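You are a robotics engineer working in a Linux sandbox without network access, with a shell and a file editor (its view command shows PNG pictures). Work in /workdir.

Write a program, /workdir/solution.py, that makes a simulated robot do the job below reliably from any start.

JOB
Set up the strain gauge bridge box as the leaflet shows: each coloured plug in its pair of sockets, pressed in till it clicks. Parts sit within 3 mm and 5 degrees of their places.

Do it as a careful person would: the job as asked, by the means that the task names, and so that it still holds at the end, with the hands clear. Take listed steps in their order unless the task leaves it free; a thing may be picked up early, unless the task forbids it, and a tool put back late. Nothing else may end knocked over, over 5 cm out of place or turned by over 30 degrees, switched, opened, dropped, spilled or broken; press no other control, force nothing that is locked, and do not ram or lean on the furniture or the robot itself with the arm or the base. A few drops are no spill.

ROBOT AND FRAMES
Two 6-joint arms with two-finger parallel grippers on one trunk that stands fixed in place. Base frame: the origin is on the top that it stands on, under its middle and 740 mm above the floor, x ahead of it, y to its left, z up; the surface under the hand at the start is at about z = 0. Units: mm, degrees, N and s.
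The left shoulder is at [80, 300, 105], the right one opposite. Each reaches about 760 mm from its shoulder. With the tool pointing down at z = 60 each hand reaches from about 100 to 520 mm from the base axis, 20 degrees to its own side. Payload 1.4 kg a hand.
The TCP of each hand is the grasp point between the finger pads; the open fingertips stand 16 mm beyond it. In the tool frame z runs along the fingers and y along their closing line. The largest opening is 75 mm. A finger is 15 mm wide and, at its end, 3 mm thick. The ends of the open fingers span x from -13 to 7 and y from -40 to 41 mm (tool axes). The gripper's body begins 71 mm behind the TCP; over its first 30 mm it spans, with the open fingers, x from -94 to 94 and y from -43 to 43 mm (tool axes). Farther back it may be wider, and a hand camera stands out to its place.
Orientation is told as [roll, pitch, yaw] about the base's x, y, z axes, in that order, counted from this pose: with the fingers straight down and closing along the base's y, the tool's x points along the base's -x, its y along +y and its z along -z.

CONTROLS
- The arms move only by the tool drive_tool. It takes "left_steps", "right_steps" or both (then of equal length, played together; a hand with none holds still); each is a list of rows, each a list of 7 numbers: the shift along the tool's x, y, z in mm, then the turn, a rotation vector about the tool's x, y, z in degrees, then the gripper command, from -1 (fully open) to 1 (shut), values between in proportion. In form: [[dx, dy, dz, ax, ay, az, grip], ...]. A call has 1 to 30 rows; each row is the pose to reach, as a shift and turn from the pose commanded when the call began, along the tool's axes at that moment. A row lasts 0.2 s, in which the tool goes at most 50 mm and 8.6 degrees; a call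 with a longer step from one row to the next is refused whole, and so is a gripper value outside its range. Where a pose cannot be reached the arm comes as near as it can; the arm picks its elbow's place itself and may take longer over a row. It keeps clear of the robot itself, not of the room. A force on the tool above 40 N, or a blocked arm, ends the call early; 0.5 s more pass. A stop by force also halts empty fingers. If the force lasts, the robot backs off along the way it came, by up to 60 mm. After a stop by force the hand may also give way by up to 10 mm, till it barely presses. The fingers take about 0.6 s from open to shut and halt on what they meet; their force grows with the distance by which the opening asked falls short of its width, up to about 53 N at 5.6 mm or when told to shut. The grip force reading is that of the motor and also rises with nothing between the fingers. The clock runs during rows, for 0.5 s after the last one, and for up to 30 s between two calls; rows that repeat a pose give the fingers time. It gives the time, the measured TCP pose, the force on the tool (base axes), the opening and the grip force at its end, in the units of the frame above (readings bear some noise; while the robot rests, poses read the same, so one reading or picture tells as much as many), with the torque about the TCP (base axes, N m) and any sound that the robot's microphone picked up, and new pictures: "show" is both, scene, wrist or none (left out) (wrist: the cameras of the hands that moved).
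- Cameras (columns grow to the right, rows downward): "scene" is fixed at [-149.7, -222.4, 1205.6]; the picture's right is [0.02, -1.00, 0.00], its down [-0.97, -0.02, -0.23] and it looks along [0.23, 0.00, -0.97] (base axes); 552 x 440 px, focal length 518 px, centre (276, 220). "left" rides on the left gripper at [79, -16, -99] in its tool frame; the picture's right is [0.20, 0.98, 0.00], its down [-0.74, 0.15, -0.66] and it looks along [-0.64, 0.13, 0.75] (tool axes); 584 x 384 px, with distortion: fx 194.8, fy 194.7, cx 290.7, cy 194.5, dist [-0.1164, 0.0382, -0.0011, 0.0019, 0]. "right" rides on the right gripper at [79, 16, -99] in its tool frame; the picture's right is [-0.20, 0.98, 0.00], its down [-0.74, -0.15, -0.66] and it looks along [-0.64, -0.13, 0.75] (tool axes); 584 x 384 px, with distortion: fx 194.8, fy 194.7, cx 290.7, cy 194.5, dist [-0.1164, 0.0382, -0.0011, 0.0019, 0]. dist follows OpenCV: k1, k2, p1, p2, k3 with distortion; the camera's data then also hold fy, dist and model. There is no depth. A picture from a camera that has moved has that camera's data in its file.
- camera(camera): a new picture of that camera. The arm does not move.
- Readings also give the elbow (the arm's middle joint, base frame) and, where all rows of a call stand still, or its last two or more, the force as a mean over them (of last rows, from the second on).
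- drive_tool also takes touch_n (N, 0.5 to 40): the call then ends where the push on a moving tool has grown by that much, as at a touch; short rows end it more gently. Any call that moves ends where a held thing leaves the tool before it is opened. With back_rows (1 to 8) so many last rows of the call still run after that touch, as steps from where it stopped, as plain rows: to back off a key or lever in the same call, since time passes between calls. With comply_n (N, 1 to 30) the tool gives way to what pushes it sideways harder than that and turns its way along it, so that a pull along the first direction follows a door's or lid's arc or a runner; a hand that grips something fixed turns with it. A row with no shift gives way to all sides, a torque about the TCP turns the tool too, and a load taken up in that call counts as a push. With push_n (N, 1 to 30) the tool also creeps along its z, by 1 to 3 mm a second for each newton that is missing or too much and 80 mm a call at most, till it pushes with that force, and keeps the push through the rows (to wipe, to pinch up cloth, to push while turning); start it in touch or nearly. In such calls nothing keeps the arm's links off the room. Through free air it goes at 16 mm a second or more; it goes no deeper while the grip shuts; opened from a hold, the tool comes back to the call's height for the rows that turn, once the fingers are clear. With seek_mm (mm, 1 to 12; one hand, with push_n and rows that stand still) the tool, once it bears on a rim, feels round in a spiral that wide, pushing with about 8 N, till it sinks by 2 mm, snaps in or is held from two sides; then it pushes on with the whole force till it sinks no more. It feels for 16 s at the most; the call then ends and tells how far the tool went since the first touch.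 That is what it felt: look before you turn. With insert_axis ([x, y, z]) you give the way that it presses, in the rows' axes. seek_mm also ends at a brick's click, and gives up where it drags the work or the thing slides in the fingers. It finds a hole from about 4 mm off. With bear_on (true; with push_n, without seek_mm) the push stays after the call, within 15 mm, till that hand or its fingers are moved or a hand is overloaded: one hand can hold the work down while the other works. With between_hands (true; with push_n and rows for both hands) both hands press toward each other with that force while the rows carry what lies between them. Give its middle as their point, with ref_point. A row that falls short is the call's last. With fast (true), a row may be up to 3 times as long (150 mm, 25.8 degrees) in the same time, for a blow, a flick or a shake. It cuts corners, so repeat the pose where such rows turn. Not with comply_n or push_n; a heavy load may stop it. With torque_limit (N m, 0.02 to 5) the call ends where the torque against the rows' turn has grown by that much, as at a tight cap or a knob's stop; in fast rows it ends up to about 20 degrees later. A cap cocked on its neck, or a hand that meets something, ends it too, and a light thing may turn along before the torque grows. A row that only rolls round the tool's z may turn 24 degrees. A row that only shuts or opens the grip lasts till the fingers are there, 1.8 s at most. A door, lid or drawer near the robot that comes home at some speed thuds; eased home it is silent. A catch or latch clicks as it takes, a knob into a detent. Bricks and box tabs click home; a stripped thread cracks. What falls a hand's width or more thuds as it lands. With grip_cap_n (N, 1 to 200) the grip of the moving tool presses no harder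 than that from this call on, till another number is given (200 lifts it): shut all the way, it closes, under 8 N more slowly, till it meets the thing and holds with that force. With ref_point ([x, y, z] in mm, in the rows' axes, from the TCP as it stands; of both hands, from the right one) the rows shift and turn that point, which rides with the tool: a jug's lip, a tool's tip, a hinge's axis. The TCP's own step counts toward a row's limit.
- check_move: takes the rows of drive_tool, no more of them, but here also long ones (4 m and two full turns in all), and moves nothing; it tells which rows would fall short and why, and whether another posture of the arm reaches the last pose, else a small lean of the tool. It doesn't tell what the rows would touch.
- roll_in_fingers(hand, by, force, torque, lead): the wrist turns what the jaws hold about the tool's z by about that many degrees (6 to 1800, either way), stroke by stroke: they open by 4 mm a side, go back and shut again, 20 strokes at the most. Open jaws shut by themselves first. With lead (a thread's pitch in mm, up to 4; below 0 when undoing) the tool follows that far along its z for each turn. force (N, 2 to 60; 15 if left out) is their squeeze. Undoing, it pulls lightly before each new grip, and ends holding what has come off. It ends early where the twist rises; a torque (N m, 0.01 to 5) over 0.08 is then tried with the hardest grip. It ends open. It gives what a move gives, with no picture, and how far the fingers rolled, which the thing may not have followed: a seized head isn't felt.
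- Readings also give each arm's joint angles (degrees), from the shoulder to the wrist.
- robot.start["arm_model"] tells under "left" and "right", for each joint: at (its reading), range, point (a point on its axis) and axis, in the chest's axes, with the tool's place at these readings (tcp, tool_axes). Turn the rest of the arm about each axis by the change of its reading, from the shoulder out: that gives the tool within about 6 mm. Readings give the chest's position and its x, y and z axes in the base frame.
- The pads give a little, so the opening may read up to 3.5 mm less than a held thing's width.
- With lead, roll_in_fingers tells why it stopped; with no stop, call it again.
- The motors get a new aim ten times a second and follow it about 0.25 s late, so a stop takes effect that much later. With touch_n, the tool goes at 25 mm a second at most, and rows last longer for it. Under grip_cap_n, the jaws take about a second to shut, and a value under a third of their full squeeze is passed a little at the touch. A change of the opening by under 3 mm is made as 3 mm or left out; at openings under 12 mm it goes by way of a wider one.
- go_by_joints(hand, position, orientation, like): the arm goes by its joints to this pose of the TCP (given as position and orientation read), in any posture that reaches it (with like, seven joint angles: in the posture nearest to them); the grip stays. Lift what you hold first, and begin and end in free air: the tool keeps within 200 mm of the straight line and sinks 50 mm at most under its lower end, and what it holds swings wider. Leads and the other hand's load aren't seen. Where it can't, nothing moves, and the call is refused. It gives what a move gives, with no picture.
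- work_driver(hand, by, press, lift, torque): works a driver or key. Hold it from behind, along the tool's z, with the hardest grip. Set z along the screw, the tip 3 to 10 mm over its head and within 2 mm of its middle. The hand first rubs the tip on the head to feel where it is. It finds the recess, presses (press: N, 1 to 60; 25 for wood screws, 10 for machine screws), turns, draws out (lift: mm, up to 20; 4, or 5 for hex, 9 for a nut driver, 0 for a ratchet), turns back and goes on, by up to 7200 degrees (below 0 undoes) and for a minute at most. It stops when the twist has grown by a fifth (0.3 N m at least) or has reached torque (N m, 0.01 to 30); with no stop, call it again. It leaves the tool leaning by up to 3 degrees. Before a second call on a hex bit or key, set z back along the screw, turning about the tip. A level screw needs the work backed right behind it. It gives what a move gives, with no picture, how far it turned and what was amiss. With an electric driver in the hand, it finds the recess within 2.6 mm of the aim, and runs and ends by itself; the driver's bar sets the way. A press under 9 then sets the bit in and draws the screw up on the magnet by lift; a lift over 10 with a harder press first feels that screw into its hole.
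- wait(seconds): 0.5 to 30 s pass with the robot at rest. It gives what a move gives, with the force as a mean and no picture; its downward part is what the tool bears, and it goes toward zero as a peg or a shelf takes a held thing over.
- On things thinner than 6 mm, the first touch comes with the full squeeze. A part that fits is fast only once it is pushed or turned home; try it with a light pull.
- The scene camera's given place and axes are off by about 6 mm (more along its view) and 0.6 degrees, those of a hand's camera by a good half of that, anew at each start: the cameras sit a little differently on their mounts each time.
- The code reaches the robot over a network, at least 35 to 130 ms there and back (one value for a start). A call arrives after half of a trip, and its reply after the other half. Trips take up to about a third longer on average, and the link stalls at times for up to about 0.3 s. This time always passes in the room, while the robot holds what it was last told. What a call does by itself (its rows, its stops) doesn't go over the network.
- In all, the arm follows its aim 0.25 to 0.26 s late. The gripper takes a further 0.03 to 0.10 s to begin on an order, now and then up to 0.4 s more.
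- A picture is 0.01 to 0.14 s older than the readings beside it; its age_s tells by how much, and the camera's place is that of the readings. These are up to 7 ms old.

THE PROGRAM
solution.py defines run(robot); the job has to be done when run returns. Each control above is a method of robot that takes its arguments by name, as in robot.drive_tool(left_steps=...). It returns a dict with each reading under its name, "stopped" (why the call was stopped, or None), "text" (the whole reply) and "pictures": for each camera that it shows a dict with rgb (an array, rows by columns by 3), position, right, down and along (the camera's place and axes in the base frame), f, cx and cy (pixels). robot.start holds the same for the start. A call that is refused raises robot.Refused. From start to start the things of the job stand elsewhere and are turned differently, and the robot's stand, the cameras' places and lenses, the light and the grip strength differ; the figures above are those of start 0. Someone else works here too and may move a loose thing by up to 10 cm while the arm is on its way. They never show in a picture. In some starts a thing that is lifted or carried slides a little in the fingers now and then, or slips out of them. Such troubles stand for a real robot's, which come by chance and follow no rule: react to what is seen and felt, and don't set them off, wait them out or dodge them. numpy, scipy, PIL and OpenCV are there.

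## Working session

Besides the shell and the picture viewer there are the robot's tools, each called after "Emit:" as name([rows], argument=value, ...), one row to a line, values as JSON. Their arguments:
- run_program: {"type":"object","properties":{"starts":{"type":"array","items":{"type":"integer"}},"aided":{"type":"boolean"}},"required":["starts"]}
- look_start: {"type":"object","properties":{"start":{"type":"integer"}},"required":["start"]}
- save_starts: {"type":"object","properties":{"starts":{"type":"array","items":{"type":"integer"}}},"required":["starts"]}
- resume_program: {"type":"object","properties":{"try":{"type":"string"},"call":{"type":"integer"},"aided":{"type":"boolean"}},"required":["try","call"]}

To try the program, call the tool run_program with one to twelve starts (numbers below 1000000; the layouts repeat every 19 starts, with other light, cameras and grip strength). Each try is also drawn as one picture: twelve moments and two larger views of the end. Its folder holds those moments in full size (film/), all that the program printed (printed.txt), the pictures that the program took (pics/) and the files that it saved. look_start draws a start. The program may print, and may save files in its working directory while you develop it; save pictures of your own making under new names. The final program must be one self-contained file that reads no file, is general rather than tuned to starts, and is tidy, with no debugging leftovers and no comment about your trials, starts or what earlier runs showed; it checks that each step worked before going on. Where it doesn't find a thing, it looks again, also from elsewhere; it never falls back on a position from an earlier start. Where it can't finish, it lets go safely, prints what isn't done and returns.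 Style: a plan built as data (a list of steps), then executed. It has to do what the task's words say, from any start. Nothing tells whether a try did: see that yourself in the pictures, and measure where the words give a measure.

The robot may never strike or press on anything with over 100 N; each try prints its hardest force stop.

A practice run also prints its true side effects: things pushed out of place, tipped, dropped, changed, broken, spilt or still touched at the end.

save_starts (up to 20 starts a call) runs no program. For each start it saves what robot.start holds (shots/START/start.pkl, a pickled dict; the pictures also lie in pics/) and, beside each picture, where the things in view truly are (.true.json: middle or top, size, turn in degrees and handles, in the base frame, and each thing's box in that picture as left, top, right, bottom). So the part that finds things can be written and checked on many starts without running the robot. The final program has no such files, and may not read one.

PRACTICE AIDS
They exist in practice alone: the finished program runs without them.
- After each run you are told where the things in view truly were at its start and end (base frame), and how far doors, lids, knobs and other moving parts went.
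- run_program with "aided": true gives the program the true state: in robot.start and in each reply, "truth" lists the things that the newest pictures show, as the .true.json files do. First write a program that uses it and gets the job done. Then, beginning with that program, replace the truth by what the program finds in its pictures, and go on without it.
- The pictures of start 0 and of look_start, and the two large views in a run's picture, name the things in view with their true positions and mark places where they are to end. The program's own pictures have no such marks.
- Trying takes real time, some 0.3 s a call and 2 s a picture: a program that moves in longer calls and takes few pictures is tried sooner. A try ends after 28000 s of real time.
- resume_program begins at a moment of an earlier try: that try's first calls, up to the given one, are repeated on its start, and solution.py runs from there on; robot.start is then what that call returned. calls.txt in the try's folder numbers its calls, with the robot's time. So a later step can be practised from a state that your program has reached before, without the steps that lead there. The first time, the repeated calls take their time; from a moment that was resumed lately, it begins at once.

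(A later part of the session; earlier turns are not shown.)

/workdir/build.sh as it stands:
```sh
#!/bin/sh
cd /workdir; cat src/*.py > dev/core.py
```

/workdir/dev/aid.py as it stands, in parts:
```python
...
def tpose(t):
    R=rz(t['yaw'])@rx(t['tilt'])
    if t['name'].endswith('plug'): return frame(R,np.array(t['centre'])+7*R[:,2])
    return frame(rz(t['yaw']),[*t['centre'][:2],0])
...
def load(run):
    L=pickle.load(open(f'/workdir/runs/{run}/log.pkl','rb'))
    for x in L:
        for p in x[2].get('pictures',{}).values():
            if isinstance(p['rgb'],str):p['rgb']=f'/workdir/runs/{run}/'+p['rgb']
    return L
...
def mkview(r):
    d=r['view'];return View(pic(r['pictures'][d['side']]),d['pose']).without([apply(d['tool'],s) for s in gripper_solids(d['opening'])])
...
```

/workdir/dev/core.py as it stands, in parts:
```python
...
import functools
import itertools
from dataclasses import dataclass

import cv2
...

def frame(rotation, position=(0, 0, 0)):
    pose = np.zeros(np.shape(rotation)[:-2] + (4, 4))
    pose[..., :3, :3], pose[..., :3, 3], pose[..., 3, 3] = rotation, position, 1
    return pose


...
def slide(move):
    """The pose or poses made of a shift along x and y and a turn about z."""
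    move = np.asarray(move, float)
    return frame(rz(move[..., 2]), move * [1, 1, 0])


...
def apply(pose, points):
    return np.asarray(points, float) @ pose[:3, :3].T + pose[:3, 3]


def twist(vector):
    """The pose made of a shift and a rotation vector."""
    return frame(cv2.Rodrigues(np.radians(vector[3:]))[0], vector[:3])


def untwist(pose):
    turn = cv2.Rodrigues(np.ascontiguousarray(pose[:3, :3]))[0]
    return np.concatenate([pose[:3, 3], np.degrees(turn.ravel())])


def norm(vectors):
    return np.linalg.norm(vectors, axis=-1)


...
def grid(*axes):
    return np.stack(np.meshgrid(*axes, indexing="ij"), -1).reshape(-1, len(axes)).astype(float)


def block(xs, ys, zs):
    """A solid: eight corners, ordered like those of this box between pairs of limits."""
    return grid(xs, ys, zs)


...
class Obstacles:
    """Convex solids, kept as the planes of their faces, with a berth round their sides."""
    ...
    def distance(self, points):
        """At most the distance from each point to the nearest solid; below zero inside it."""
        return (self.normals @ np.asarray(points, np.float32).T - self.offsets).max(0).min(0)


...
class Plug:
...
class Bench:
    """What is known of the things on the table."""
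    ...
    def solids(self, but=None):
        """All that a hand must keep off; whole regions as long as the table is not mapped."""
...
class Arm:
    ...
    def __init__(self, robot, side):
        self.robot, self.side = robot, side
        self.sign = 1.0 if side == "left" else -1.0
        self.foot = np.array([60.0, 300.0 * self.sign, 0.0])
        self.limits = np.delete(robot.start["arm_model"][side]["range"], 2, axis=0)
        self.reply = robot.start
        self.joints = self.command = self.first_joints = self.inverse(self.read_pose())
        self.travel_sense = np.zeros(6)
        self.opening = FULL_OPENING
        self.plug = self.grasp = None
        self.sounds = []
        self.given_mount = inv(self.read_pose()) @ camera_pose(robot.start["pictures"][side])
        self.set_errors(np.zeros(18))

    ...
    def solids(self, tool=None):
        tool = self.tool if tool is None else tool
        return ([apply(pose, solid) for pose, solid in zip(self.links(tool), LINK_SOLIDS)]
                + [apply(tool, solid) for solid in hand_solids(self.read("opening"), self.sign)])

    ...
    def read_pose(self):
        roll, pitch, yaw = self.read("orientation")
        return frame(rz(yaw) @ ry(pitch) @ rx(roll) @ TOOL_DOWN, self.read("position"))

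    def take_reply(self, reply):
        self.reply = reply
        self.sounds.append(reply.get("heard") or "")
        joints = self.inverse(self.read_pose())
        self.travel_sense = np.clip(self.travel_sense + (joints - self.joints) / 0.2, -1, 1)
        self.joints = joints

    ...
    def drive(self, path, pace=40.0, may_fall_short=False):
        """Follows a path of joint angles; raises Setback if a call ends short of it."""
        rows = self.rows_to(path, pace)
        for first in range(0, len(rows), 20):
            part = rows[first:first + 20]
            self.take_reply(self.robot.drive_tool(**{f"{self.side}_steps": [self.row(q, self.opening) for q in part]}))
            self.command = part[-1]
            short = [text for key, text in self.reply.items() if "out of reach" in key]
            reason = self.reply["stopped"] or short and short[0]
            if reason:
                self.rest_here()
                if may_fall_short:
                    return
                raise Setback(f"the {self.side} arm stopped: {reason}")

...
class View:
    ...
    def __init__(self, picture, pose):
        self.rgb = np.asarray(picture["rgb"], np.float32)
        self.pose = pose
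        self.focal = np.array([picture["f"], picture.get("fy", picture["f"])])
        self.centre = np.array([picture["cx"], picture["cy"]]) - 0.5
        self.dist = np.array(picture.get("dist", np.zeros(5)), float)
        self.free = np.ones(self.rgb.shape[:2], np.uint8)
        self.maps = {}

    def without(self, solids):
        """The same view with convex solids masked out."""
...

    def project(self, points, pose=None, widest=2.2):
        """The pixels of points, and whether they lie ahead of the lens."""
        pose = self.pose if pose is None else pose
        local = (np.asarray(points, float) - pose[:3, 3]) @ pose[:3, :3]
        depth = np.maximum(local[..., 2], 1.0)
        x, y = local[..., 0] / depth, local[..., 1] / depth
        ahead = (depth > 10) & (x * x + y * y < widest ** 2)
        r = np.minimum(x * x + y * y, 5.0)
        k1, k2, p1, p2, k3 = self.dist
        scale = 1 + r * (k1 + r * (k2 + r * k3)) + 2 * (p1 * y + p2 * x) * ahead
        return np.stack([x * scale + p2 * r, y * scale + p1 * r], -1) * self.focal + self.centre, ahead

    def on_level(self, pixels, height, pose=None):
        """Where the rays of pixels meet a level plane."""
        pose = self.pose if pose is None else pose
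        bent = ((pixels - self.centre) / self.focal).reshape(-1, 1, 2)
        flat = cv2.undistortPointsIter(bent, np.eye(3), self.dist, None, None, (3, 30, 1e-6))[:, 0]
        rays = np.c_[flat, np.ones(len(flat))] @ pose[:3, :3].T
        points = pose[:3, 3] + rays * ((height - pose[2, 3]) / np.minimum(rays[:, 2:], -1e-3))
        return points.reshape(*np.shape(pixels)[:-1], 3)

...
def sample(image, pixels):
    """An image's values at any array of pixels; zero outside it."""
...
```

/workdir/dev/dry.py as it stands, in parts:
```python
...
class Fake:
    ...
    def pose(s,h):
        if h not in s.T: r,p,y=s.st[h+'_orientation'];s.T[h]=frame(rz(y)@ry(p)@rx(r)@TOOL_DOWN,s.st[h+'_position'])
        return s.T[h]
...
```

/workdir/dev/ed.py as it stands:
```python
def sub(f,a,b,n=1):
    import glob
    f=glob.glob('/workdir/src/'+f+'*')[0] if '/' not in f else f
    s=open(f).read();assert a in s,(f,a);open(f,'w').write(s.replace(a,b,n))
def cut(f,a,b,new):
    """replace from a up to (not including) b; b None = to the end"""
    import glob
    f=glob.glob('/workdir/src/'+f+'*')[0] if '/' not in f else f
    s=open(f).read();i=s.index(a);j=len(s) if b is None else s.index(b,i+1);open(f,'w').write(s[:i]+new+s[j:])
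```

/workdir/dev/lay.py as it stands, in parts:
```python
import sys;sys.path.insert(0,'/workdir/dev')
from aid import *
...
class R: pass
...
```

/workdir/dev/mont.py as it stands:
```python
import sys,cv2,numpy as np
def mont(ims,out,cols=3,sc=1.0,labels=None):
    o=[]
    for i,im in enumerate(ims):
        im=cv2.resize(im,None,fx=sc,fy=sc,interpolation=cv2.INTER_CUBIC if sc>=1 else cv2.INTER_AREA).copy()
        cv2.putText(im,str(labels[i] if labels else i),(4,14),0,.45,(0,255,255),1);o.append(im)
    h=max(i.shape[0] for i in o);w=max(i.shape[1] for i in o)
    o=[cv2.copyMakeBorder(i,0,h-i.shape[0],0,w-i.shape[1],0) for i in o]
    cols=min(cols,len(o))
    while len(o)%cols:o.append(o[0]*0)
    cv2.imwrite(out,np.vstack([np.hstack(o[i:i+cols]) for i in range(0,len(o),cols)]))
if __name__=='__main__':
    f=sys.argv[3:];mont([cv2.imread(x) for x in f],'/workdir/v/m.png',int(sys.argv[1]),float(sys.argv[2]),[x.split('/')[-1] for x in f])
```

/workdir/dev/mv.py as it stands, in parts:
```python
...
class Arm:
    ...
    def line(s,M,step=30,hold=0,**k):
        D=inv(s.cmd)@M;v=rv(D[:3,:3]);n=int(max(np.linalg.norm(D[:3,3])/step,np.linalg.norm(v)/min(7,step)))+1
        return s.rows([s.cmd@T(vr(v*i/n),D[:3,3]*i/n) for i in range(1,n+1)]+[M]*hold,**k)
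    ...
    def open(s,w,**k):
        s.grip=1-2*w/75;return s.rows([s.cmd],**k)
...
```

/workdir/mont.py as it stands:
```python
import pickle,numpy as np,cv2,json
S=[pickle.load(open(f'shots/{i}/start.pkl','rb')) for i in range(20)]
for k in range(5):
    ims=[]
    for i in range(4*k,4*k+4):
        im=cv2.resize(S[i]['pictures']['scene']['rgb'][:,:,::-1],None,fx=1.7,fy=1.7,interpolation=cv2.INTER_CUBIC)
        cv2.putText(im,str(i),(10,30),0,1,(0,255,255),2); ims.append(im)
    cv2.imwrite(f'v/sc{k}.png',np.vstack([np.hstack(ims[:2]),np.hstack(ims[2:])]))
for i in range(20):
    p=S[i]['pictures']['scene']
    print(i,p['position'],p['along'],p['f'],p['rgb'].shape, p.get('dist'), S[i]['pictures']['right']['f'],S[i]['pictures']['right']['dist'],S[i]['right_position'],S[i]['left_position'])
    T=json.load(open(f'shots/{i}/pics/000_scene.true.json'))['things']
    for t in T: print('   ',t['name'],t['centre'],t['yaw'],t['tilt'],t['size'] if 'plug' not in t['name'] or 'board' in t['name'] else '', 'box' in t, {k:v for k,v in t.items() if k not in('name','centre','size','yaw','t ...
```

View /workdir/v/m.png

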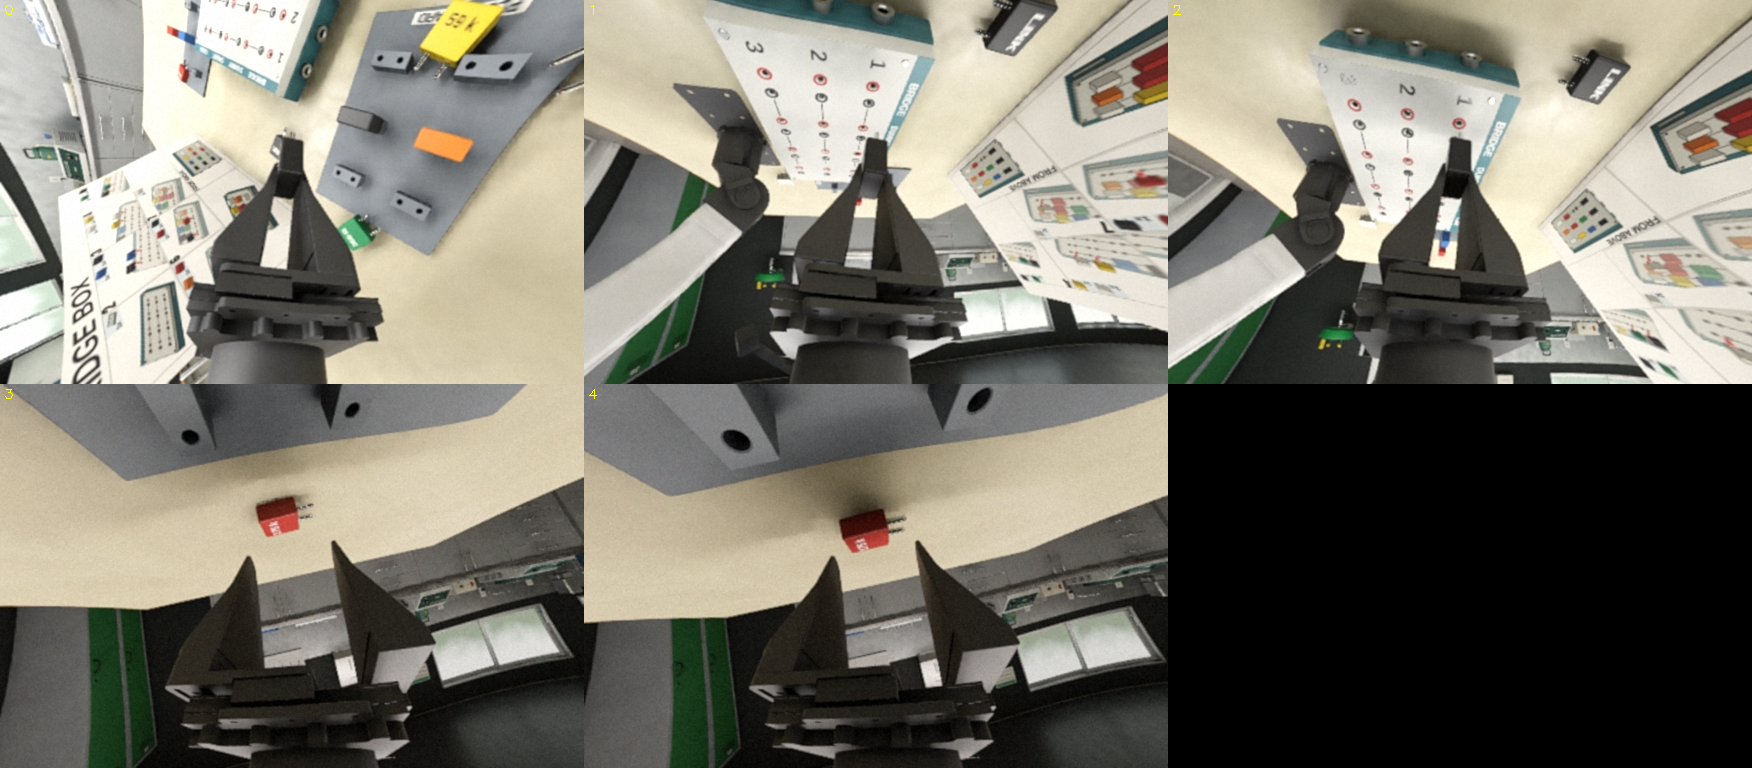

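```bash
cd /workdir && python3 - <<'E'
import sys,glob;sys.path.insert(0,'/workdir/dev')
from lay import *
for run in sorted(glob.glob('runs/019*')):
  L=load(run[5:]);D=[x for x in L if x[0]=='drive_tool'];m=[]
  for p,q in zip(D,D[1:]):
    for s in('left','right'):
        if s+'_steps' in p[1] and s+'_steps' not in q[1] and q[2]['tag']!='hand':m.append(norm(np.subtract(p[2][s+'_position'],q[2][s+'_position'])))
  print(run,np.sort(m)[::-1][:6])
L=load('019_start36')
for i in range(116,124):
    n,k,x=L[i];print(i,n,x.get('left_position'),len(k.get('left_steps',[])),x.get('time'),[p.get('age_s') for p in x.get('pictures',{}).values()],[np.array(p['position']) for p in x.get('pictures',{}).values()])
r=R();r.start=L[0][2];a=Arm(r,'left');a.take_reply(L[119][2]);print((a.read_pose()@a.given_mount)[:3,3])
L=load('019_start29')
for n,k,x in L[99:103]+L[158:167]:
    if n=='drive_tool':print(np.array(x['left_position']),np.array(x['left_contact_force']),x.get('heard'))
L=load('019_start20');print([x[2].get('right_opening') for x in L[586:596]])
E
grep "press" runs/019_start29/trace.txt | sed -n 9,24p | cut -c1-100
```

```text
runs/019_start19 [0.68 0.64 0.41 0.28 0.24 0.22]
runs/019_start20 [1.68 0.67 0.62 0.42 0.41 0.4 ]
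runs/019_start22 [1.1  0.88 0.7  0.62 0.49 0.2 ]
runs/019_start26 [1.2  0.97 0.6  0.59 0.46 0.41]
runs/019_start28 [0.73 0.5  0.41 0.33 0.2  0.1 ]
runs/019_start29 [0.92 0.32 0.1  0.1  0.   0.  ]
runs/019_start35 [0.82 0.41 0.36 0.32 0.1  0.1 ]
runs/019_start36 [0.94 0.52 0.14 0.14 0.1  0.1 ]
116 drive_tool [254.1, -132.4, 130.7] 18 217.2 [] []
117 camera None 0 None [0.046] [array([239.8, -13.6, 179. ])]
118 camera None 0 None [0.04] [array([239.8, -13.6, 179. ])]
119 drive_tool [253.3, -135.8, 111.6] 3 219.0 [] []
120 camera None 0 None [0.036] [array([246.1, -32.4, 186.2])]
121 camera None 0 None [0.029] [array([246.8, -32.4, 186.2])]
122 drive_tool [250.8, -143.0, 99.1] 3 220.6 [] []
123 drive_tool [249.9, -144.3, 113.6] 1 221.4 [] []
[246.38 -32.68 188.6 ]
[271.6 -71.8 107.2] [-0.7  0.4 -0.1] None
[272.2 -71.3 106. ] [ 0.8 -1.5  0.8] None
[271.4 -70.9 100.9] [-1.2  5.6  0.6] None
[271.3 -71.8 100.1] [-3.2  7.8  2.7] None
[271.1 -68.5 104.7] [-0.7  0.2 -1.5] None
[271.2 -67.6 105. ] [-1.   0.5 -1.6] None
[271.4 -66.7 101.1] [-0.4  0.4  1. ] None
[270.2 -69.2  95.4] [-0.2  1.5  2.8] None
[269.9 -70.   91. ] [-0.6  2.4  7.3] None
[270.  -69.9  89.3] [-1.2  2.1 14.5] None
[269.9 -70.   87.7] [ 0.2  0.4 17.9] None
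[270.4 -69.8  83.2] [-0.7  2.3 20.2] snap
[270.8 -68.4  86.7] [-3.7  7.  -2.6] None
[None, 54.5, 54.5, 54.5, 54.5, 31.8, 54.8, 31.0, 31.0, None]
[165 239s]  press [10, 15, 19, 23, 27] True [ 0.67  0.43 -4.12]
[194 272s]  press [5] False [-1.08 -0.16 14.52]
[199 277s]  press [5] False [-0.44  0.29  9.98]
[202 280s]  press [10, 15, 19, 23, 27] True [-0.84 -0.21  0.89]
[290 360s]  press [5] False [ 0.01 -1.45 13.19]
[296 368s]  press [5] False [ 0.14 -0.37 12.98]
[305 378s]  press [5] False [-0.96 -0.02 13.22]
[314 388s]  press [5] False [-0.66 -1.16 13.51]
[323 398s]  press [5] False [ 1.2  -0.08 12.8 ]
[338 410s]  press [5] False [ 1.06  0.21 13.5 ]
[347 420s]  press [5] False [-0.54 -0.97 12.79]
[356 429s]  press [5] False [-0.41 -0.74 13.05]
[363 438s]  press [5] False [ 0.16 -1.84 12.56]
[372 447s]  press [5] False [ 0.39 -0.55 13.06]
[387 460s]  press [5] False [-1.35 -0.35 12.3 ]
[396 469s]  press [5] False [ 0.99 -0.77 12.97]
```

```bash
cd /workdir
cat > dev/data.py <<'E'
import sys,glob;sys.path.insert(0,'/workdir/dev')
from lay import *
from mont import mont
RUNS=['017_start3','017_start14']+[f'019_start{n}' for n in(19,20,22,26,28,29,35,36)]
class Run:
    def __init__(s,name):
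        s.name=name;s.L=load(name);r=R();r.start=s.L[0][2];s.robot=r;s.A={k:Arm(r,k) for k in('right','left')}
        s.cams=[i for i,x in enumerate(s.L) if 'view' in x[2] and 'note' in x[2]]
    def tagged(s,t): return [i for i in s.cams if s.L[i][2]['tag']==t]
    def view(s,i,arms=True):
        x=s.L[i][2];v=mkview(x);side=x['view']['side'];v.side=side;v.truth=x.get('truth',[]);v.i=i;v.x=x;sol=list(STAND)
        for k,a in s.A.items():
            T,o=x['note']['tools'][k];a.reply={k+'_opening':o};q=a.solids(T);sol+=q[:2] if k==side else q
        return v.without(sol) if arms else v
    def survey(s): return [s.view(i) for i in s.tagged('survey')[:9]]
def things(views):
    T={}
    for v in views:
        for t in v.truth:T[t['name'],tuple(t['centre'])]=t
    b=Bench()
    for t in T.values():
        n=t['name']
        if n=='bridge box':b.box=tpose(t)
        elif n=='leaflet':b.leaflet=tpose(t)
        elif n.endswith('board'):b.boards.append(tpose(t))
        else:b.loose.append(Plug(n.split()[0],tpose(t)))
    return b
def bgr(v): return np.ascontiguousarray(v.rgb[...,::-1]).clip(0,255).astype(np.uint8)
E
cat > /tmp/t.py <<'E'
from data import *
import collections
S=collections.defaultdict(list)
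for n in RUNS:
    r=Run(n);V=r.survey();b=things(V);O=Obstacles(b.solids()[1:]);P=grid(range(60,600,15),range(-600,300,15),[0]);P=P[O.distance(P+3*UP)>30];tt=[]
    for v in V:
        w=v.without([apply(b.box,BOX),apply(b.leaflet,LEAFLET)])
        def col(v,P):
            px,a=v.project(P);k=a&(sample(v.free,px)>0)&(norm(P-v.pose[:3,3])<450);return sample(v.rgb,px)[k]
        t=col(w,P)
        if len(t)<30:continue
        t=np.median(t,0);tt.append(t)
        def add(k,c,m=5):
            if len(c)>m:S[k].append(np.median(c,0)/t)
        for p in b.loose:
            if abs(p.pose[2,2])<.5:add(p.colour,col(w,apply(p.pose,grid((-13,-5,5,13),[8*np.sign(p.pose[2,1])],(-12,12)))))
        for B in b.boards:add('board',col(w,apply(B,grid((-65,0,65),range(-80,100,20),[6]))))
        add('panel',col(v,apply(b.box,grid(range(-100,101,20),(-29,13),[48]))));add('teal',col(v,apply(b.box,grid(range(-120,121,10),[67],[48]))))
    print(n,*[t.round().astype(int) for t in tt[::2]])
for k,c in S.items():
    c=np.array(c);m=c.mean(1);print(k,len(c),'lum',np.percentile(m,[0,10,50,90,100]),'r-g',np.percentile((c[:,0]-c[:,1])/m,[0,10,50,90,100]),'b-y',np.percentile((c[:,2]-c[:,:2].mean(1))/m,[0,10,50,90,100]))
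print(V[0].x['pictures']['right']['right'])
E
PYTHONPATH=dev python3 /tmp/t.py
```

```text
Traceback (most recent call last):
  File "/tmp/t.py", line 1, in <module>
    from data import *
  File "/workdir/dev/data.py", line 2, in <module>
    from lay import *
  File "/workdir/dev/lay.py", line 2, in <module>
    from aid import *
  File "/workdir/dev/aid.py", line 1, in <module>
    from core import *
  File "/workdir/dev/core.py", line 16, in <module>
    import cv2
ModuleNotFoundError: No module named 'cv2'
```

```bash
cd /workdir && echo $PYTHONPATH && printf '#!/bin/sh\ncd /workdir; ./build.sh; rm -f v/m.png; OMP_NUM_THREADS=1 PYTHONPATH=/workdir/dev:$PYTHONPATH exec python3 "$@"\n' > py && chmod +x py && ./py /tmp/t.py
```

```text
017_start3 [196 186 155] [198 189 159] [183 173 143] [196 184 145] [224 211 172]
017_start14 [214 202 183] [217 200 171] [222 208 187] [198 194 169] [205 202 181]
019_start19 [204 204 180] [179 178 149] [204 204 176] [199 200 173] [208 207 177]
019_start20 [187 175 149] [183 171 144] [199 186 158] [211 192 157] [238 221 191]
019_start22 [182 172 146] [215 206 181] [181 171 143] [181 180 155] [178 177 152]
019_start26 [157 152 124] [167 159 130] [206 201 174] [190 180 153] [188 177 149]
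019_start28 [208 189 157] [207 187 154] [220 203 177] [216 204 175] [210 198 170]
019_start29 [162 161 138] [182 182 158] [197 198 180] [154 155 132] [164 165 141]
019_start35 [147 139 120] [146 138 114] [162 154 130] [203 194 168] [178 169 142]
019_start36 [238 228 216] [212 202 184] [231 220 204] [220 209 178] [226 215 184]
yellow 30 lum [0.5  0.66 0.8  0.95 1.  ] r-g [0.01 0.03 0.1  0.12 0.18] b-y [-1.13 -1.03 -0.87 -0.49 -0.31]
white 41 lum [0.6  0.99 1.2  1.3  1.46] r-g [-0.21 -0.04 -0.03 -0.02 -0.01] b-y [0.05 0.09 0.14 0.17 0.49]
green 29 lum [0.21 0.39 0.53 0.68 0.83] r-g [-1.18 -0.95 -0.69 -0.46 -0.31] b-y [-0.05 -0.    0.04  0.09  0.13]
red 26 lum [0.4  0.46 0.62 0.75 0.87] r-g [0.45 0.56 0.75 1.07 1.23] b-y [-0.69 -0.53 -0.36 -0.24 -0.14]
board 79 lum [0.49 0.58 0.68 0.82 0.9 ] r-g [-0.1  -0.08 -0.06 -0.05  0.05] b-y [0.07 0.16 0.2  0.23 0.27]
teal 38 lum [0.54 0.78 0.96 1.16 1.3 ] r-g [-0.45 -0.17 -0.1  -0.08 -0.07] b-y [0.15 0.16 0.22 0.28 0.42]
black 45 lum [0.17 0.27 0.36 0.62 0.76] r-g [-0.06 -0.04 -0.01  0.01  0.03] b-y [-0.01  0.05  0.09  0.16  0.23]
panel 40 lum [0.93 0.98 1.14 1.3  1.42] r-g [-0.07 -0.04 -0.04 -0.03 -0.01] b-y [0.06 0.11 0.15 0.18 0.21]
[-0.15 -0.97  0.2 ]
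```

```bash
cd /workdir && cat > /tmp/t.py <<'E'
from data import *
ims=[]
for n,I in(('019_start36',(0,1,2,3,6,7)),('019_start29',(0,1,2,4,6,8))):
    V=Run(n).survey()
    for i in I:
        v=V[i];im=bgr(v);cv2.drawContours(im,cv2.findContours(1-v.free,1,1)[0],-1,(0,0,255),1);ims.append(im)
print(repr(list(v.x['pictures']['left']['right'])),list(v.x['pictures']['left']['position']))
mont(ims,'v/m.png',3,1)
E
./py /tmp/t.py
```

```text
[np.float64(-0.812), np.float64(0.3309), np.float64(-0.4808)] [np.float64(303.0), np.float64(89.1), np.float64(288.1)]
```

View /workdir/v/m.png

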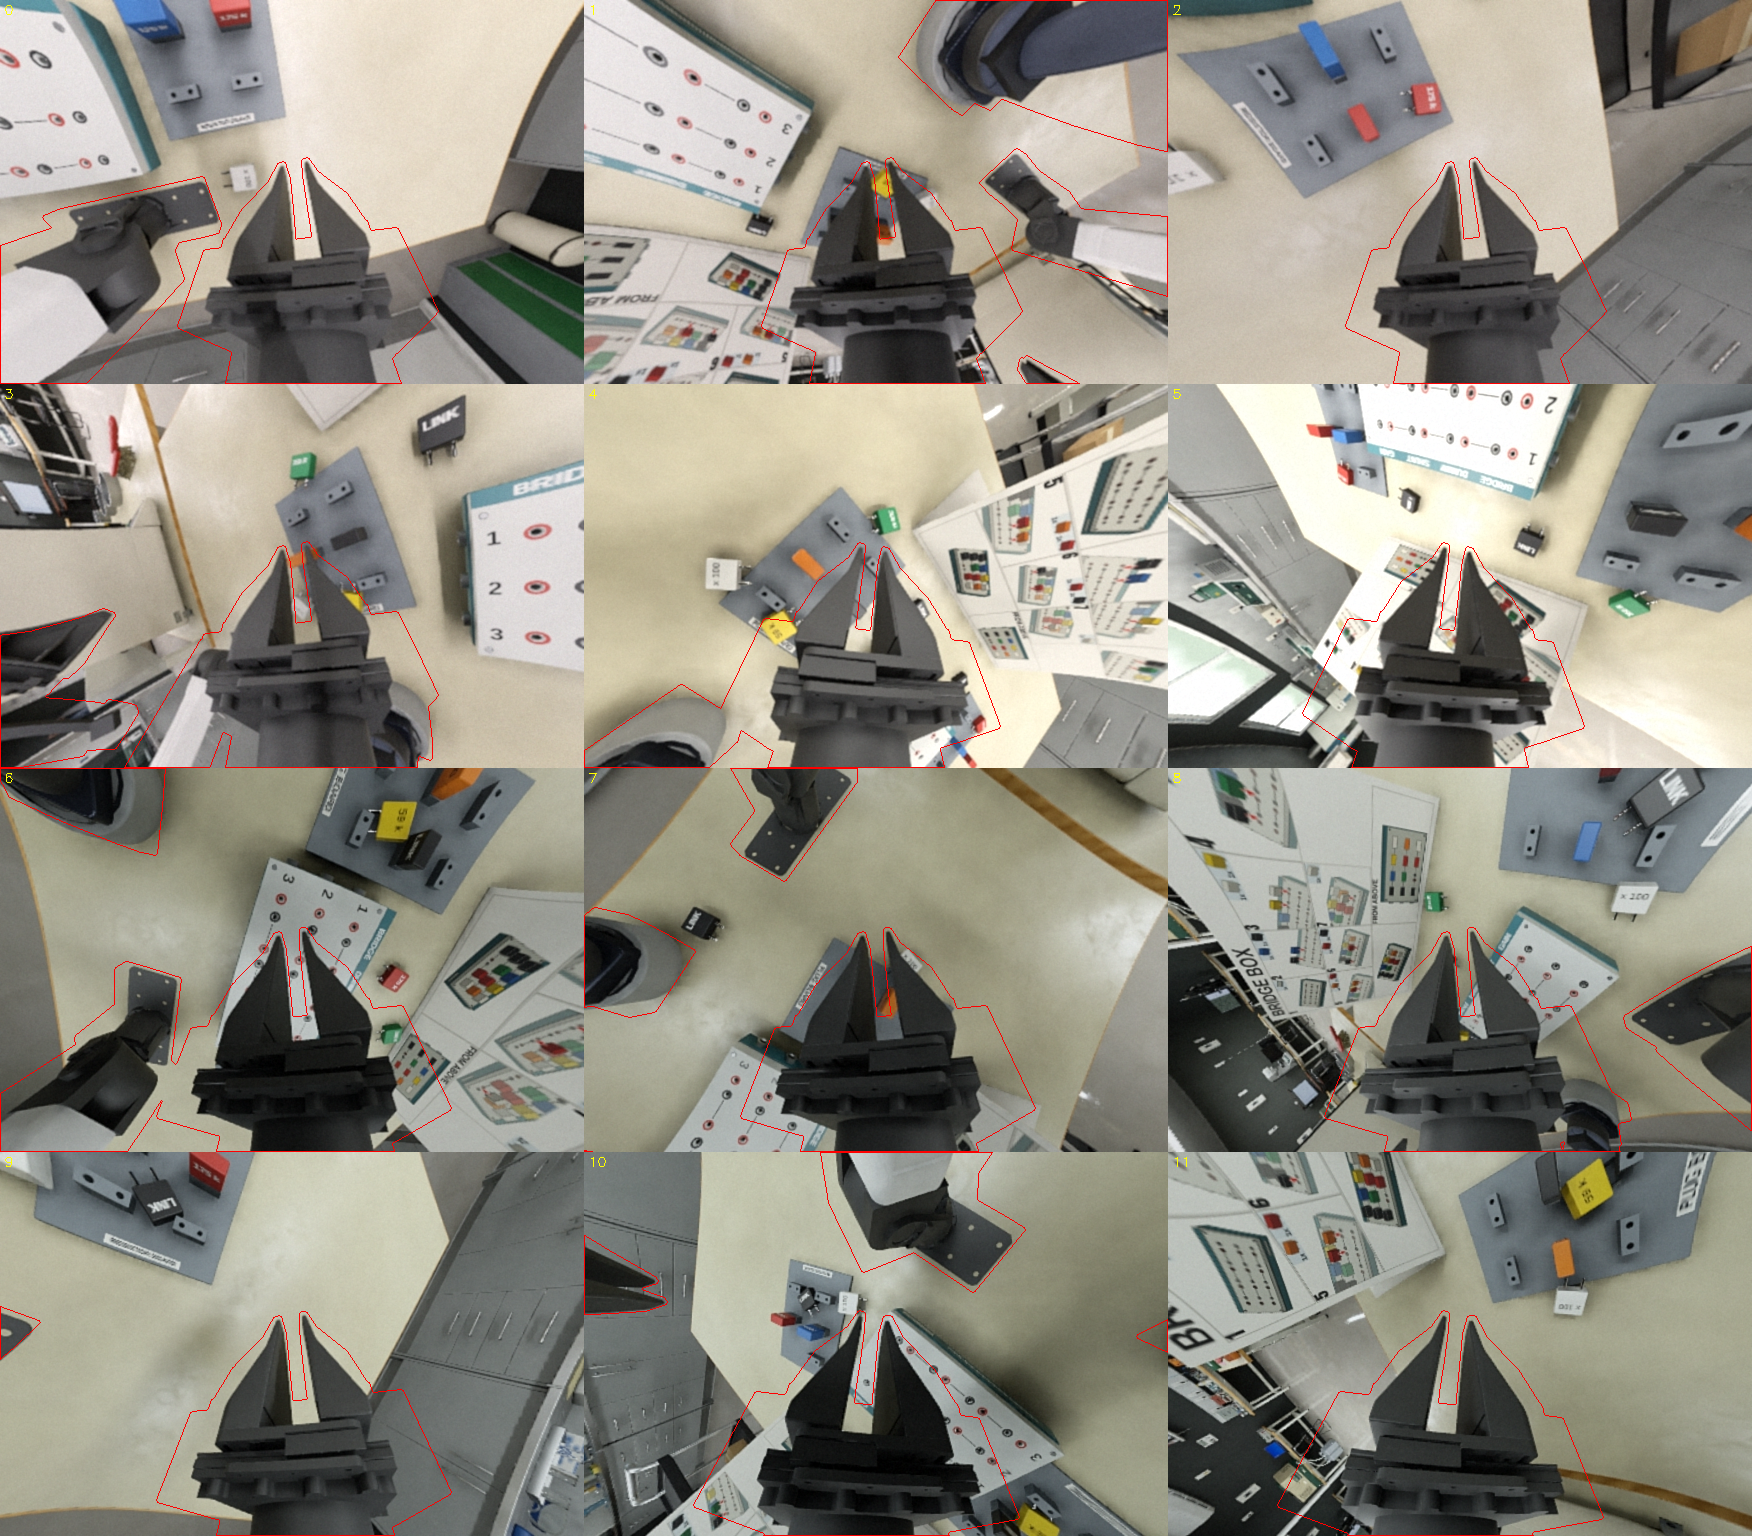

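```bash
cd /workdir && python3 - <<'E'
import sys,re;sys.path.insert(0,'dev')
from ed import *
cut('d_',"    def project(","    def on_level",'''    def project(self, points, pose=None, widest=2.2):
        """The pixels of points, and whether they lie ahead of the lens."""
        pose = self.pose if pose is None else pose
        return self.through_lens((np.asarray(points, float) - pose[:3, 3]) @ pose[:3, :3], widest)

    def through_lens(self, local, widest=2.2):
        depth = np.maximum(local[..., 2], 1.0)
        x, y = local[..., 0] / depth, local[..., 1] / depth
        r = x * x + y * y
        ahead = (depth > 10) & (r < widest ** 2)
        r = np.minimum(r, 5.0)
        k1, k2, p1, p2, k3 = self.dist
        scale = 1 + r * (k1 + r * (k2 + r * k3)) + 2 * (p1 * y + p2 * x) * ahead
        return np.stack([x * scale + p2 * r, y * scale + p1 * r], -1) * self.focal + self.centre, ahead

    def shows(self, points):
        pixels, ahead = self.project(points)
        return ahead & (sample(self.free, pixels) > 0)

''')
sub('d_','picture["f"])])','picture["f"])], np.float32)')
sub('d_','picture["cy"]])','picture["cy"]], np.float32)')
sub('d_','np.zeros(5)), float)','np.zeros(5)), np.float32)')
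sub('d_','        self.maps = {}\n','        self.table_colour = np.array([200, 190, 165], np.float32)\n        self.maps = {}\n')
open('src/f_shapes.py','w').write('''# ---------------------------------------------------------------- fitting shapes to pictures

TABLE_TINT = np.array([1.06, 1.03, 0.91], np.float32)
# The middle and half width of each colour's hue, and the least strength that it has.
HUES = {"red": (-4, 16, 0.25), "orange": (25, 11, 0.42), "yellow": (53, 12, 0.38),
        "green": (145, 22, 0.18), "blue": (218, 16, 0.28)}


def likeness(view, colour):
    """How much each pixel looks like a colour, from -1 to 1."""
    if colour not in view.maps:
        red, green, blue = cv2.split(cv2.GaussianBlur(view.rgb, (0, 0), 0.7) * (TABLE_TINT / view.table_colour))
        light = (red + green + blue) / 3
        x, y = (red - (green + blue) / 2) / (light + 0.05), 0.866 * (green - blue) / (light + 0.05)
        strength, warmth = np.hypot(x, y), 0.6 * x + 0.8 * y
        if colour in HUES:
            hue, width, least = HUES[colour]
            tests = (width - abs((np.degrees(np.arctan2(y, x)) - hue + 180) % 360 - 180)) / 4, (strength - least) / 0.1
        elif colour == "black":
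            tests = (0.55 - light) / 0.2, (0.2 - strength) / 0.08, (0.12 - warmth) / 0.05 + (light < 0.3)
        elif colour == "white":
            tests = (light - 0.85) / 0.25, (0.2 - strength) / 0.08, (0.08 - warmth) / 0.05
        else:
            tests = (0.95 - light) / 0.15, (light - 0.3) / 0.15, (0.25 - strength) / 0.08, (0.03 - warmth) / 0.05
        view.maps[colour] = np.clip(np.min(tests, 0), -1, 1)
    return view.maps[colour]


def edges(view, blur):
    """The direction of the edge at each pixel as a doubled angle's cosine and sine, whatever its contrast."""
    if blur not in view.maps:
        rgb = np.log(cv2.GaussianBlur(view.rgb, (0, 0), 0.6) + 30)
        rgb = 2 * rgb - rgb.mean(2, keepdims=True)
        down, right = np.gradient(rgb, axis=(0, 1))
        turn = np.dstack([(down ** 2 - right ** 2).sum(2), -2 * (down * right).sum(2)])
        power = cv2.GaussianBlur(cv2.dilate((down ** 2 + right ** 2).sum(2), np.ones((3, 3))), (0, 0), 0.7)
        view.maps[blur] = cv2.GaussianBlur(turn / (power[..., None] + 0.0008), (0, 0), blur) * math.hypot(1, blur)
    return view.maps[blur]


def outline(corners):
    return list(zip(corners, np.roll(corners, 1, 0)))


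def ridges(solid):
    return [solid[[i, i + bit]] for i in range(8) for bit in (1, 2, 4) if not i & bit]


class Shape:
    """Samples of a thing's edges and coloured faces; the block `core` hides what lies behind it."""

    def __init__(self, lines, faces, core, spacing):
        points, vectors = [], []
        for a, b in lines:
            count = int(norm(np.subtract(b, a)) / spacing) + 1
            points += list(np.linspace(a, b, 2 * count + 1)[1::2])
            vectors += [np.subtract(b, a) / count] * count
        self.edge_count = len(points)
        for a, b, _, d in faces:
            counts = (norm([b - a, d - a]) / spacing / 1.3).astype(int) + 1
            parts = grid(*((np.arange(count) + 0.5) / count for count in counts))
            area = np.cross(b - a, d - a) / len(parts)
            points += list(a + parts @ [b - a, d - a])
            vectors += [area * np.sign(area @ (a - core.mean(0)))] * len(parts)
        self.points, self.vectors, self.core = (np.array(a, np.float32) for a in (points, vectors, core[[0, 7]]))

    def evidence(self, view, colour, poses, blur):
        """For each pose: the length of edge matched and shown, and the area of face matched and shown, in pixels."""
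        relative = (inv(view.pose) @ poses).astype(np.float32)
        turn, place = relative[:, :3, :3].transpose(0, 2, 1), relative[:, None, :3, 3]
        local, vectors = self.points @ turn + place, self.vectors @ turn
        pixels, ahead = view.through_lens(local)
        rays = np.moveaxis(-place @ relative[:, :3, :3], -1, 0) - self.points.T[:, None] + 1e-3
        a, b = ((corner - self.points).T[:, None] / rays for corner in self.core)
        hidden = np.maximum(a, b).min(0) > np.maximum(np.minimum(a, b).max(0), 0)
        depth = np.maximum(local[..., 2], 10)
        scale = (ahead & ~hidden) * sample(view.free, pixels) * view.focal[0] / depth
        n = self.edge_count
        x, y = (vectors[:, :n, i] - local[:, :n, i] / depth[:, :n] * vectors[:, :n, 2] for i in (0, 1))
        length, found = np.hypot(x, y) + 1e-6, sample(edges(view, blur), pixels[:, :n])
        matched = (found[..., 0] * (x * x - y * y) + found[..., 1] * 2 * x * y) / length
        area = np.maximum(-np.einsum("ijk,ijk->ij", local[:, n:], vectors[:, n:]), 0) / depth[:, n:] * scale[:, n:] ** 2
        return np.array([(matched * scale[:, :n]).sum(1), (length * scale[:, :n]).sum(1),
                         (area * sample(likeness(view, colour), pixels[:, n:])).sum(1), area.sum(1)])

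    def merit(self, views, colour, poses, blur=0.6):
        """How well poses agree with the views: about 1 for a clear match, 0 or less for none."""
        evidence = np.array([self.evidence(view, colour, poses, blur) for view in views])
        edge, length, face, area = np.moveaxis(evidence, 1, 0)
        weight = 1 / np.sqrt(1 + length / 200)
        return (weight * (edge + 0.5 * face * length / (area + 20))).sum(0) / ((weight * length).sum(0) + 20)


def climb(merit, starts, spread, rng, keep=1, rounds=10):
    """The best pose near any of the starts, and its merit, by random search from coarse to fine.

    `spread` scales the steps: shifts and turns in the pose's own frame.
    """
    results, left = [], starts[np.argsort(-merit(starts, 2.0))]
    while len(left) and len(results) < keep:
        start, middle, cloud = left[0], np.zeros(6), np.diag(spread)
        left = left[norm((left - start)[:, :3] * [20, 20, 20, 1]).sum(1) > 25]
        for blur in [2.0] * 3 + [1.0] * 2 + [0.6] * (rounds - 5):
            moves = middle + rng.normal(size=(100, len(cloud))) @ cloud
            poses = start @ frame(Rotation.from_rotvec(moves[:, 3:], degrees=True).as_matrix(), moves[:, :3])
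            best = moves[np.argsort(-merit(poses, blur))[:14]]
            cloud = np.vstack([(best - middle) / 4.3, 0.4 * cloud[:40]])
            middle = best.mean(0)
        results.append(start @ twist(middle))
    merits = merit(np.array(results), 0.6)
    return results[merits.argmax()], merits.max()


ROUNDED_BODY = PLUG_BODY - 0.4 * np.sign(PLUG_BODY)
PLUG_SHAPE = Shape(ridges(ROUNDED_BODY) + [((x, y, -17), (x, y, -29)) for side in (-PIN_X, PIN_X)
                                           for x, y in ((side - 2, 0), (side + 2, 0), (side, -2), (side, 2))],
                   ROUNDED_BODY[FACES], PLUG_BODY - 0.6 * np.sign(PLUG_BODY), 5.5)
BOARD_SHAPE = Shape([line for solid in (BOARD, *(HOLDER + HOLDERS[:, None])) for line in outline(solid[FACES[5]])],
                    BOARD[FACES[5:]], 0.98 * BOARD, 14)
PANEL = block((-125, 125), (-73, 73), (0, BOX_TOP))
BOX_SHAPE = Shape(ridges(PANEL) + [((-125, 60.5, BOX_TOP), (125, 60.5, BOX_TOP))],
                  np.minimum(PANEL, [125, 60.5, BOX_TOP])[FACES[5:]], 0.99 * PANEL, 16)
LEAFLET_SHAPE = Shape(outline(LEAFLET[FACES[2]]), LEAFLET[FACES[2:3]], block((-200, 200), (-20, 60), (0, 130)), 22)


''')
sub('a_','import itertools\n','import itertools\nimport math\n')
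E
cat >> dev/data.py <<'E'
PL=grid(range(0,660,20),range(-700,500,20),[0])
def balance(v,box):
    P=PL[norm(PL-v.pose[:3,3]*[1,1,0])<350];P=P[v.without([apply(box,BOX)]).shows(P)];c=sample(v.rgb,v.project(P)[0])+1
    if len(c)>40:
        k=(c[:,:2].mean(1)-c[:,2]);c=c[k>=np.median(k)];v.table_colour=np.median(c,0)
    return v
def draw(im,v,shape,pose,col=(0,0,255),sc=1,org=(0,0)):
    n=shape.edge_count
    a,ok=v.project(apply(pose,shape.points[:n]-.3*shape.vectors[:n]));b,_=v.project(apply(pose,shape.points[:n]+.3*shape.vectors[:n]))
    for p,q in zip(a[ok],b[ok]):cv2.line(im,*[tuple((((x+.5-org)*sc-.5)*16).astype(int).tolist()) for x in(p,q)],col,1,cv2.LINE_AA,4)
E
cat > /tmp/t.py <<'E'
from data import *
rng=np.random.default_rng(0)
for n in RUNS:
    r=Run(n);V=r.survey();b=things(V);V=[balance(v,b.box) for v in V];W=[v.without([apply(b.box,BOX)]) for v in V];t=time.time();o=[]
    def find(shape,col,V,mid,half,true,N=1500):
        st=b.box@slide(rng.uniform(np.subtract(mid,half),np.add(mid,half),(N,3)))
        p,m=climb(lambda P,bl:shape.merit(V,col,P,bl),st,[10,10,0,0,0,4],rng,4,12);e=untwist(inv(true)@p)[[0,1,5]]
        o.append(f'{e.round(1)} {m:.2f}/{shape.merit(V,col,true[None])[0]:.2f}')
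    for B in b.boards:find(BOARD_SHAPE,'grey',W,(245*np.sign((inv(b.box)@B)[0,3]),30,0),(100,140,30),B)
    find(LEAFLET_SHAPE,'white',W,(0,290,0),(150,130,20),b.leaflet);find(BOX_SHAPE,'white',V,(0,0,0),(110,110,20),b.box)
    print(n,*o,round(time.time()-t,1),sep=' | ')
E
./py /tmp/t.py
```

```text
017_start3 | [ 2.  -0.7  0.3] 0.87/0.78 | [-0.1  0.4  0.1] 0.75/0.73 | [ 0.1  3.8 -0.3] 0.56/0.46 | [1.3 0.4 0.2] 0.84/0.72 | 7.4
017_start14 | [ 0.3  1.2 -0.4] 0.36/0.34 | [-0.6 -0.6 -0. ] 0.83/0.80 | [ 1.1  6.2 -0.3] 0.62/0.47 | [-2.   0.3  0.1] 0.79/0.75 | 7.5
019_start19 | [ 1.1  0.1 -0.1] 0.56/0.55 | [ 1.4  0.1 -0.2] 0.85/0.81 | [ 0.9  1.6 -0.6] 0.63/0.53 | [10.7  0.   0.7] 0.81/0.74 | 7.9
019_start20 | [ 0.1 -0.5  0.2] 0.70/0.69 | [ 1.1 -1.6  0.2] 0.84/0.75 | [ 0.8 -0.9 -0.4] 0.89/0.84 | [ 7.6 -0.5  0.8] 0.97/0.90 | 7.7
019_start22 | [-0.8 -1.3 -0. ] 0.84/0.77 | [-0.5  1.1  0.6] 0.85/0.81 | [-0.   1.6  0. ] 0.73/0.66 | [ 9.6  0.2 -0.4] 0.99/0.84 | 7.3
019_start26 | [-0.4 -0.9 -0.2] 0.83/0.78 | [ 1.5 -1.2  0.2] 0.66/0.56 | [7.3 4.6 0.1] 0.63/0.54 | [ 9.5 -0.8 -0.5] 0.95/0.82 | 7.2
019_start28 | [ 0.6 -0.  -0.1] 0.79/0.79 | [-0.8  0.5 -0.1] 0.64/0.62 | [-2.   5.3  1.1] 0.64/0.54 | [-8.4 -0.7  0.2] 0.80/0.70 | 7.2
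019_start29 | [ 0.4 -0.6 -0.2] 0.76/0.73 | [ 0.7 -0.4  0.1] 0.66/0.64 | [8.8 4.1 0.3] 0.65/0.46 | [-8.1  0.1 -0.3] 0.82/0.73 | 7.0
019_start35 | [1.4 0.3 0. ] 0.84/0.81 | [0.  1.  0.3] 0.59/0.57 | [-0.6  2.1  0.1] 0.67/0.57 | [9.7 0.5 0.4] 0.78/0.68 | 6.9
019_start36 | [ 0.7 -0.8  0.2] 0.65/0.62 | [ 0.9 -0.9  0.4] 0.86/0.83 | [-1.   2.9 -0.5] 0.77/0.63 | [-7.   0.1  0.5] 0.81/0.71 | 6.9
```

```bash
cd /workdir && cat > /tmp/t2.py <<'E'
from data import *
ims=[]
for n,I in(('019_start36',(0,7,3)),('019_start29',(0,2,8))):
    V=Run(n).survey();b=things(V)
    for i in I:
        v=V[i];im=bgr(v);draw(im,v,BOX_SHAPE,b.box);draw(im,v,LEAFLET_SHAPE,b.leaflet);ims.append(im)
print([t for t in V[0].truth if 'box' in t['name'] or 'leaf' in t['name']])
mont(ims,'v/m.png',3,1.1)
E
./py /tmp/t2.py
```

```text
[{'name': 'bridge box', 'centre': [246.0, -136.0, 24.0], 'size': [256.0, 150.0, 48.0], 'yaw': -90.0, 'tilt': 0, 'foot_top_z': [0.0, 48.0]}, {'name': 'leaflet', 'centre': [578.0, -125.0, 133.0], 'size': [420.0, 193.0, 265.0], 'yaw': -84.0, 'tilt': 0, 'foot_top_z': [0.0, 265.0]}]
```

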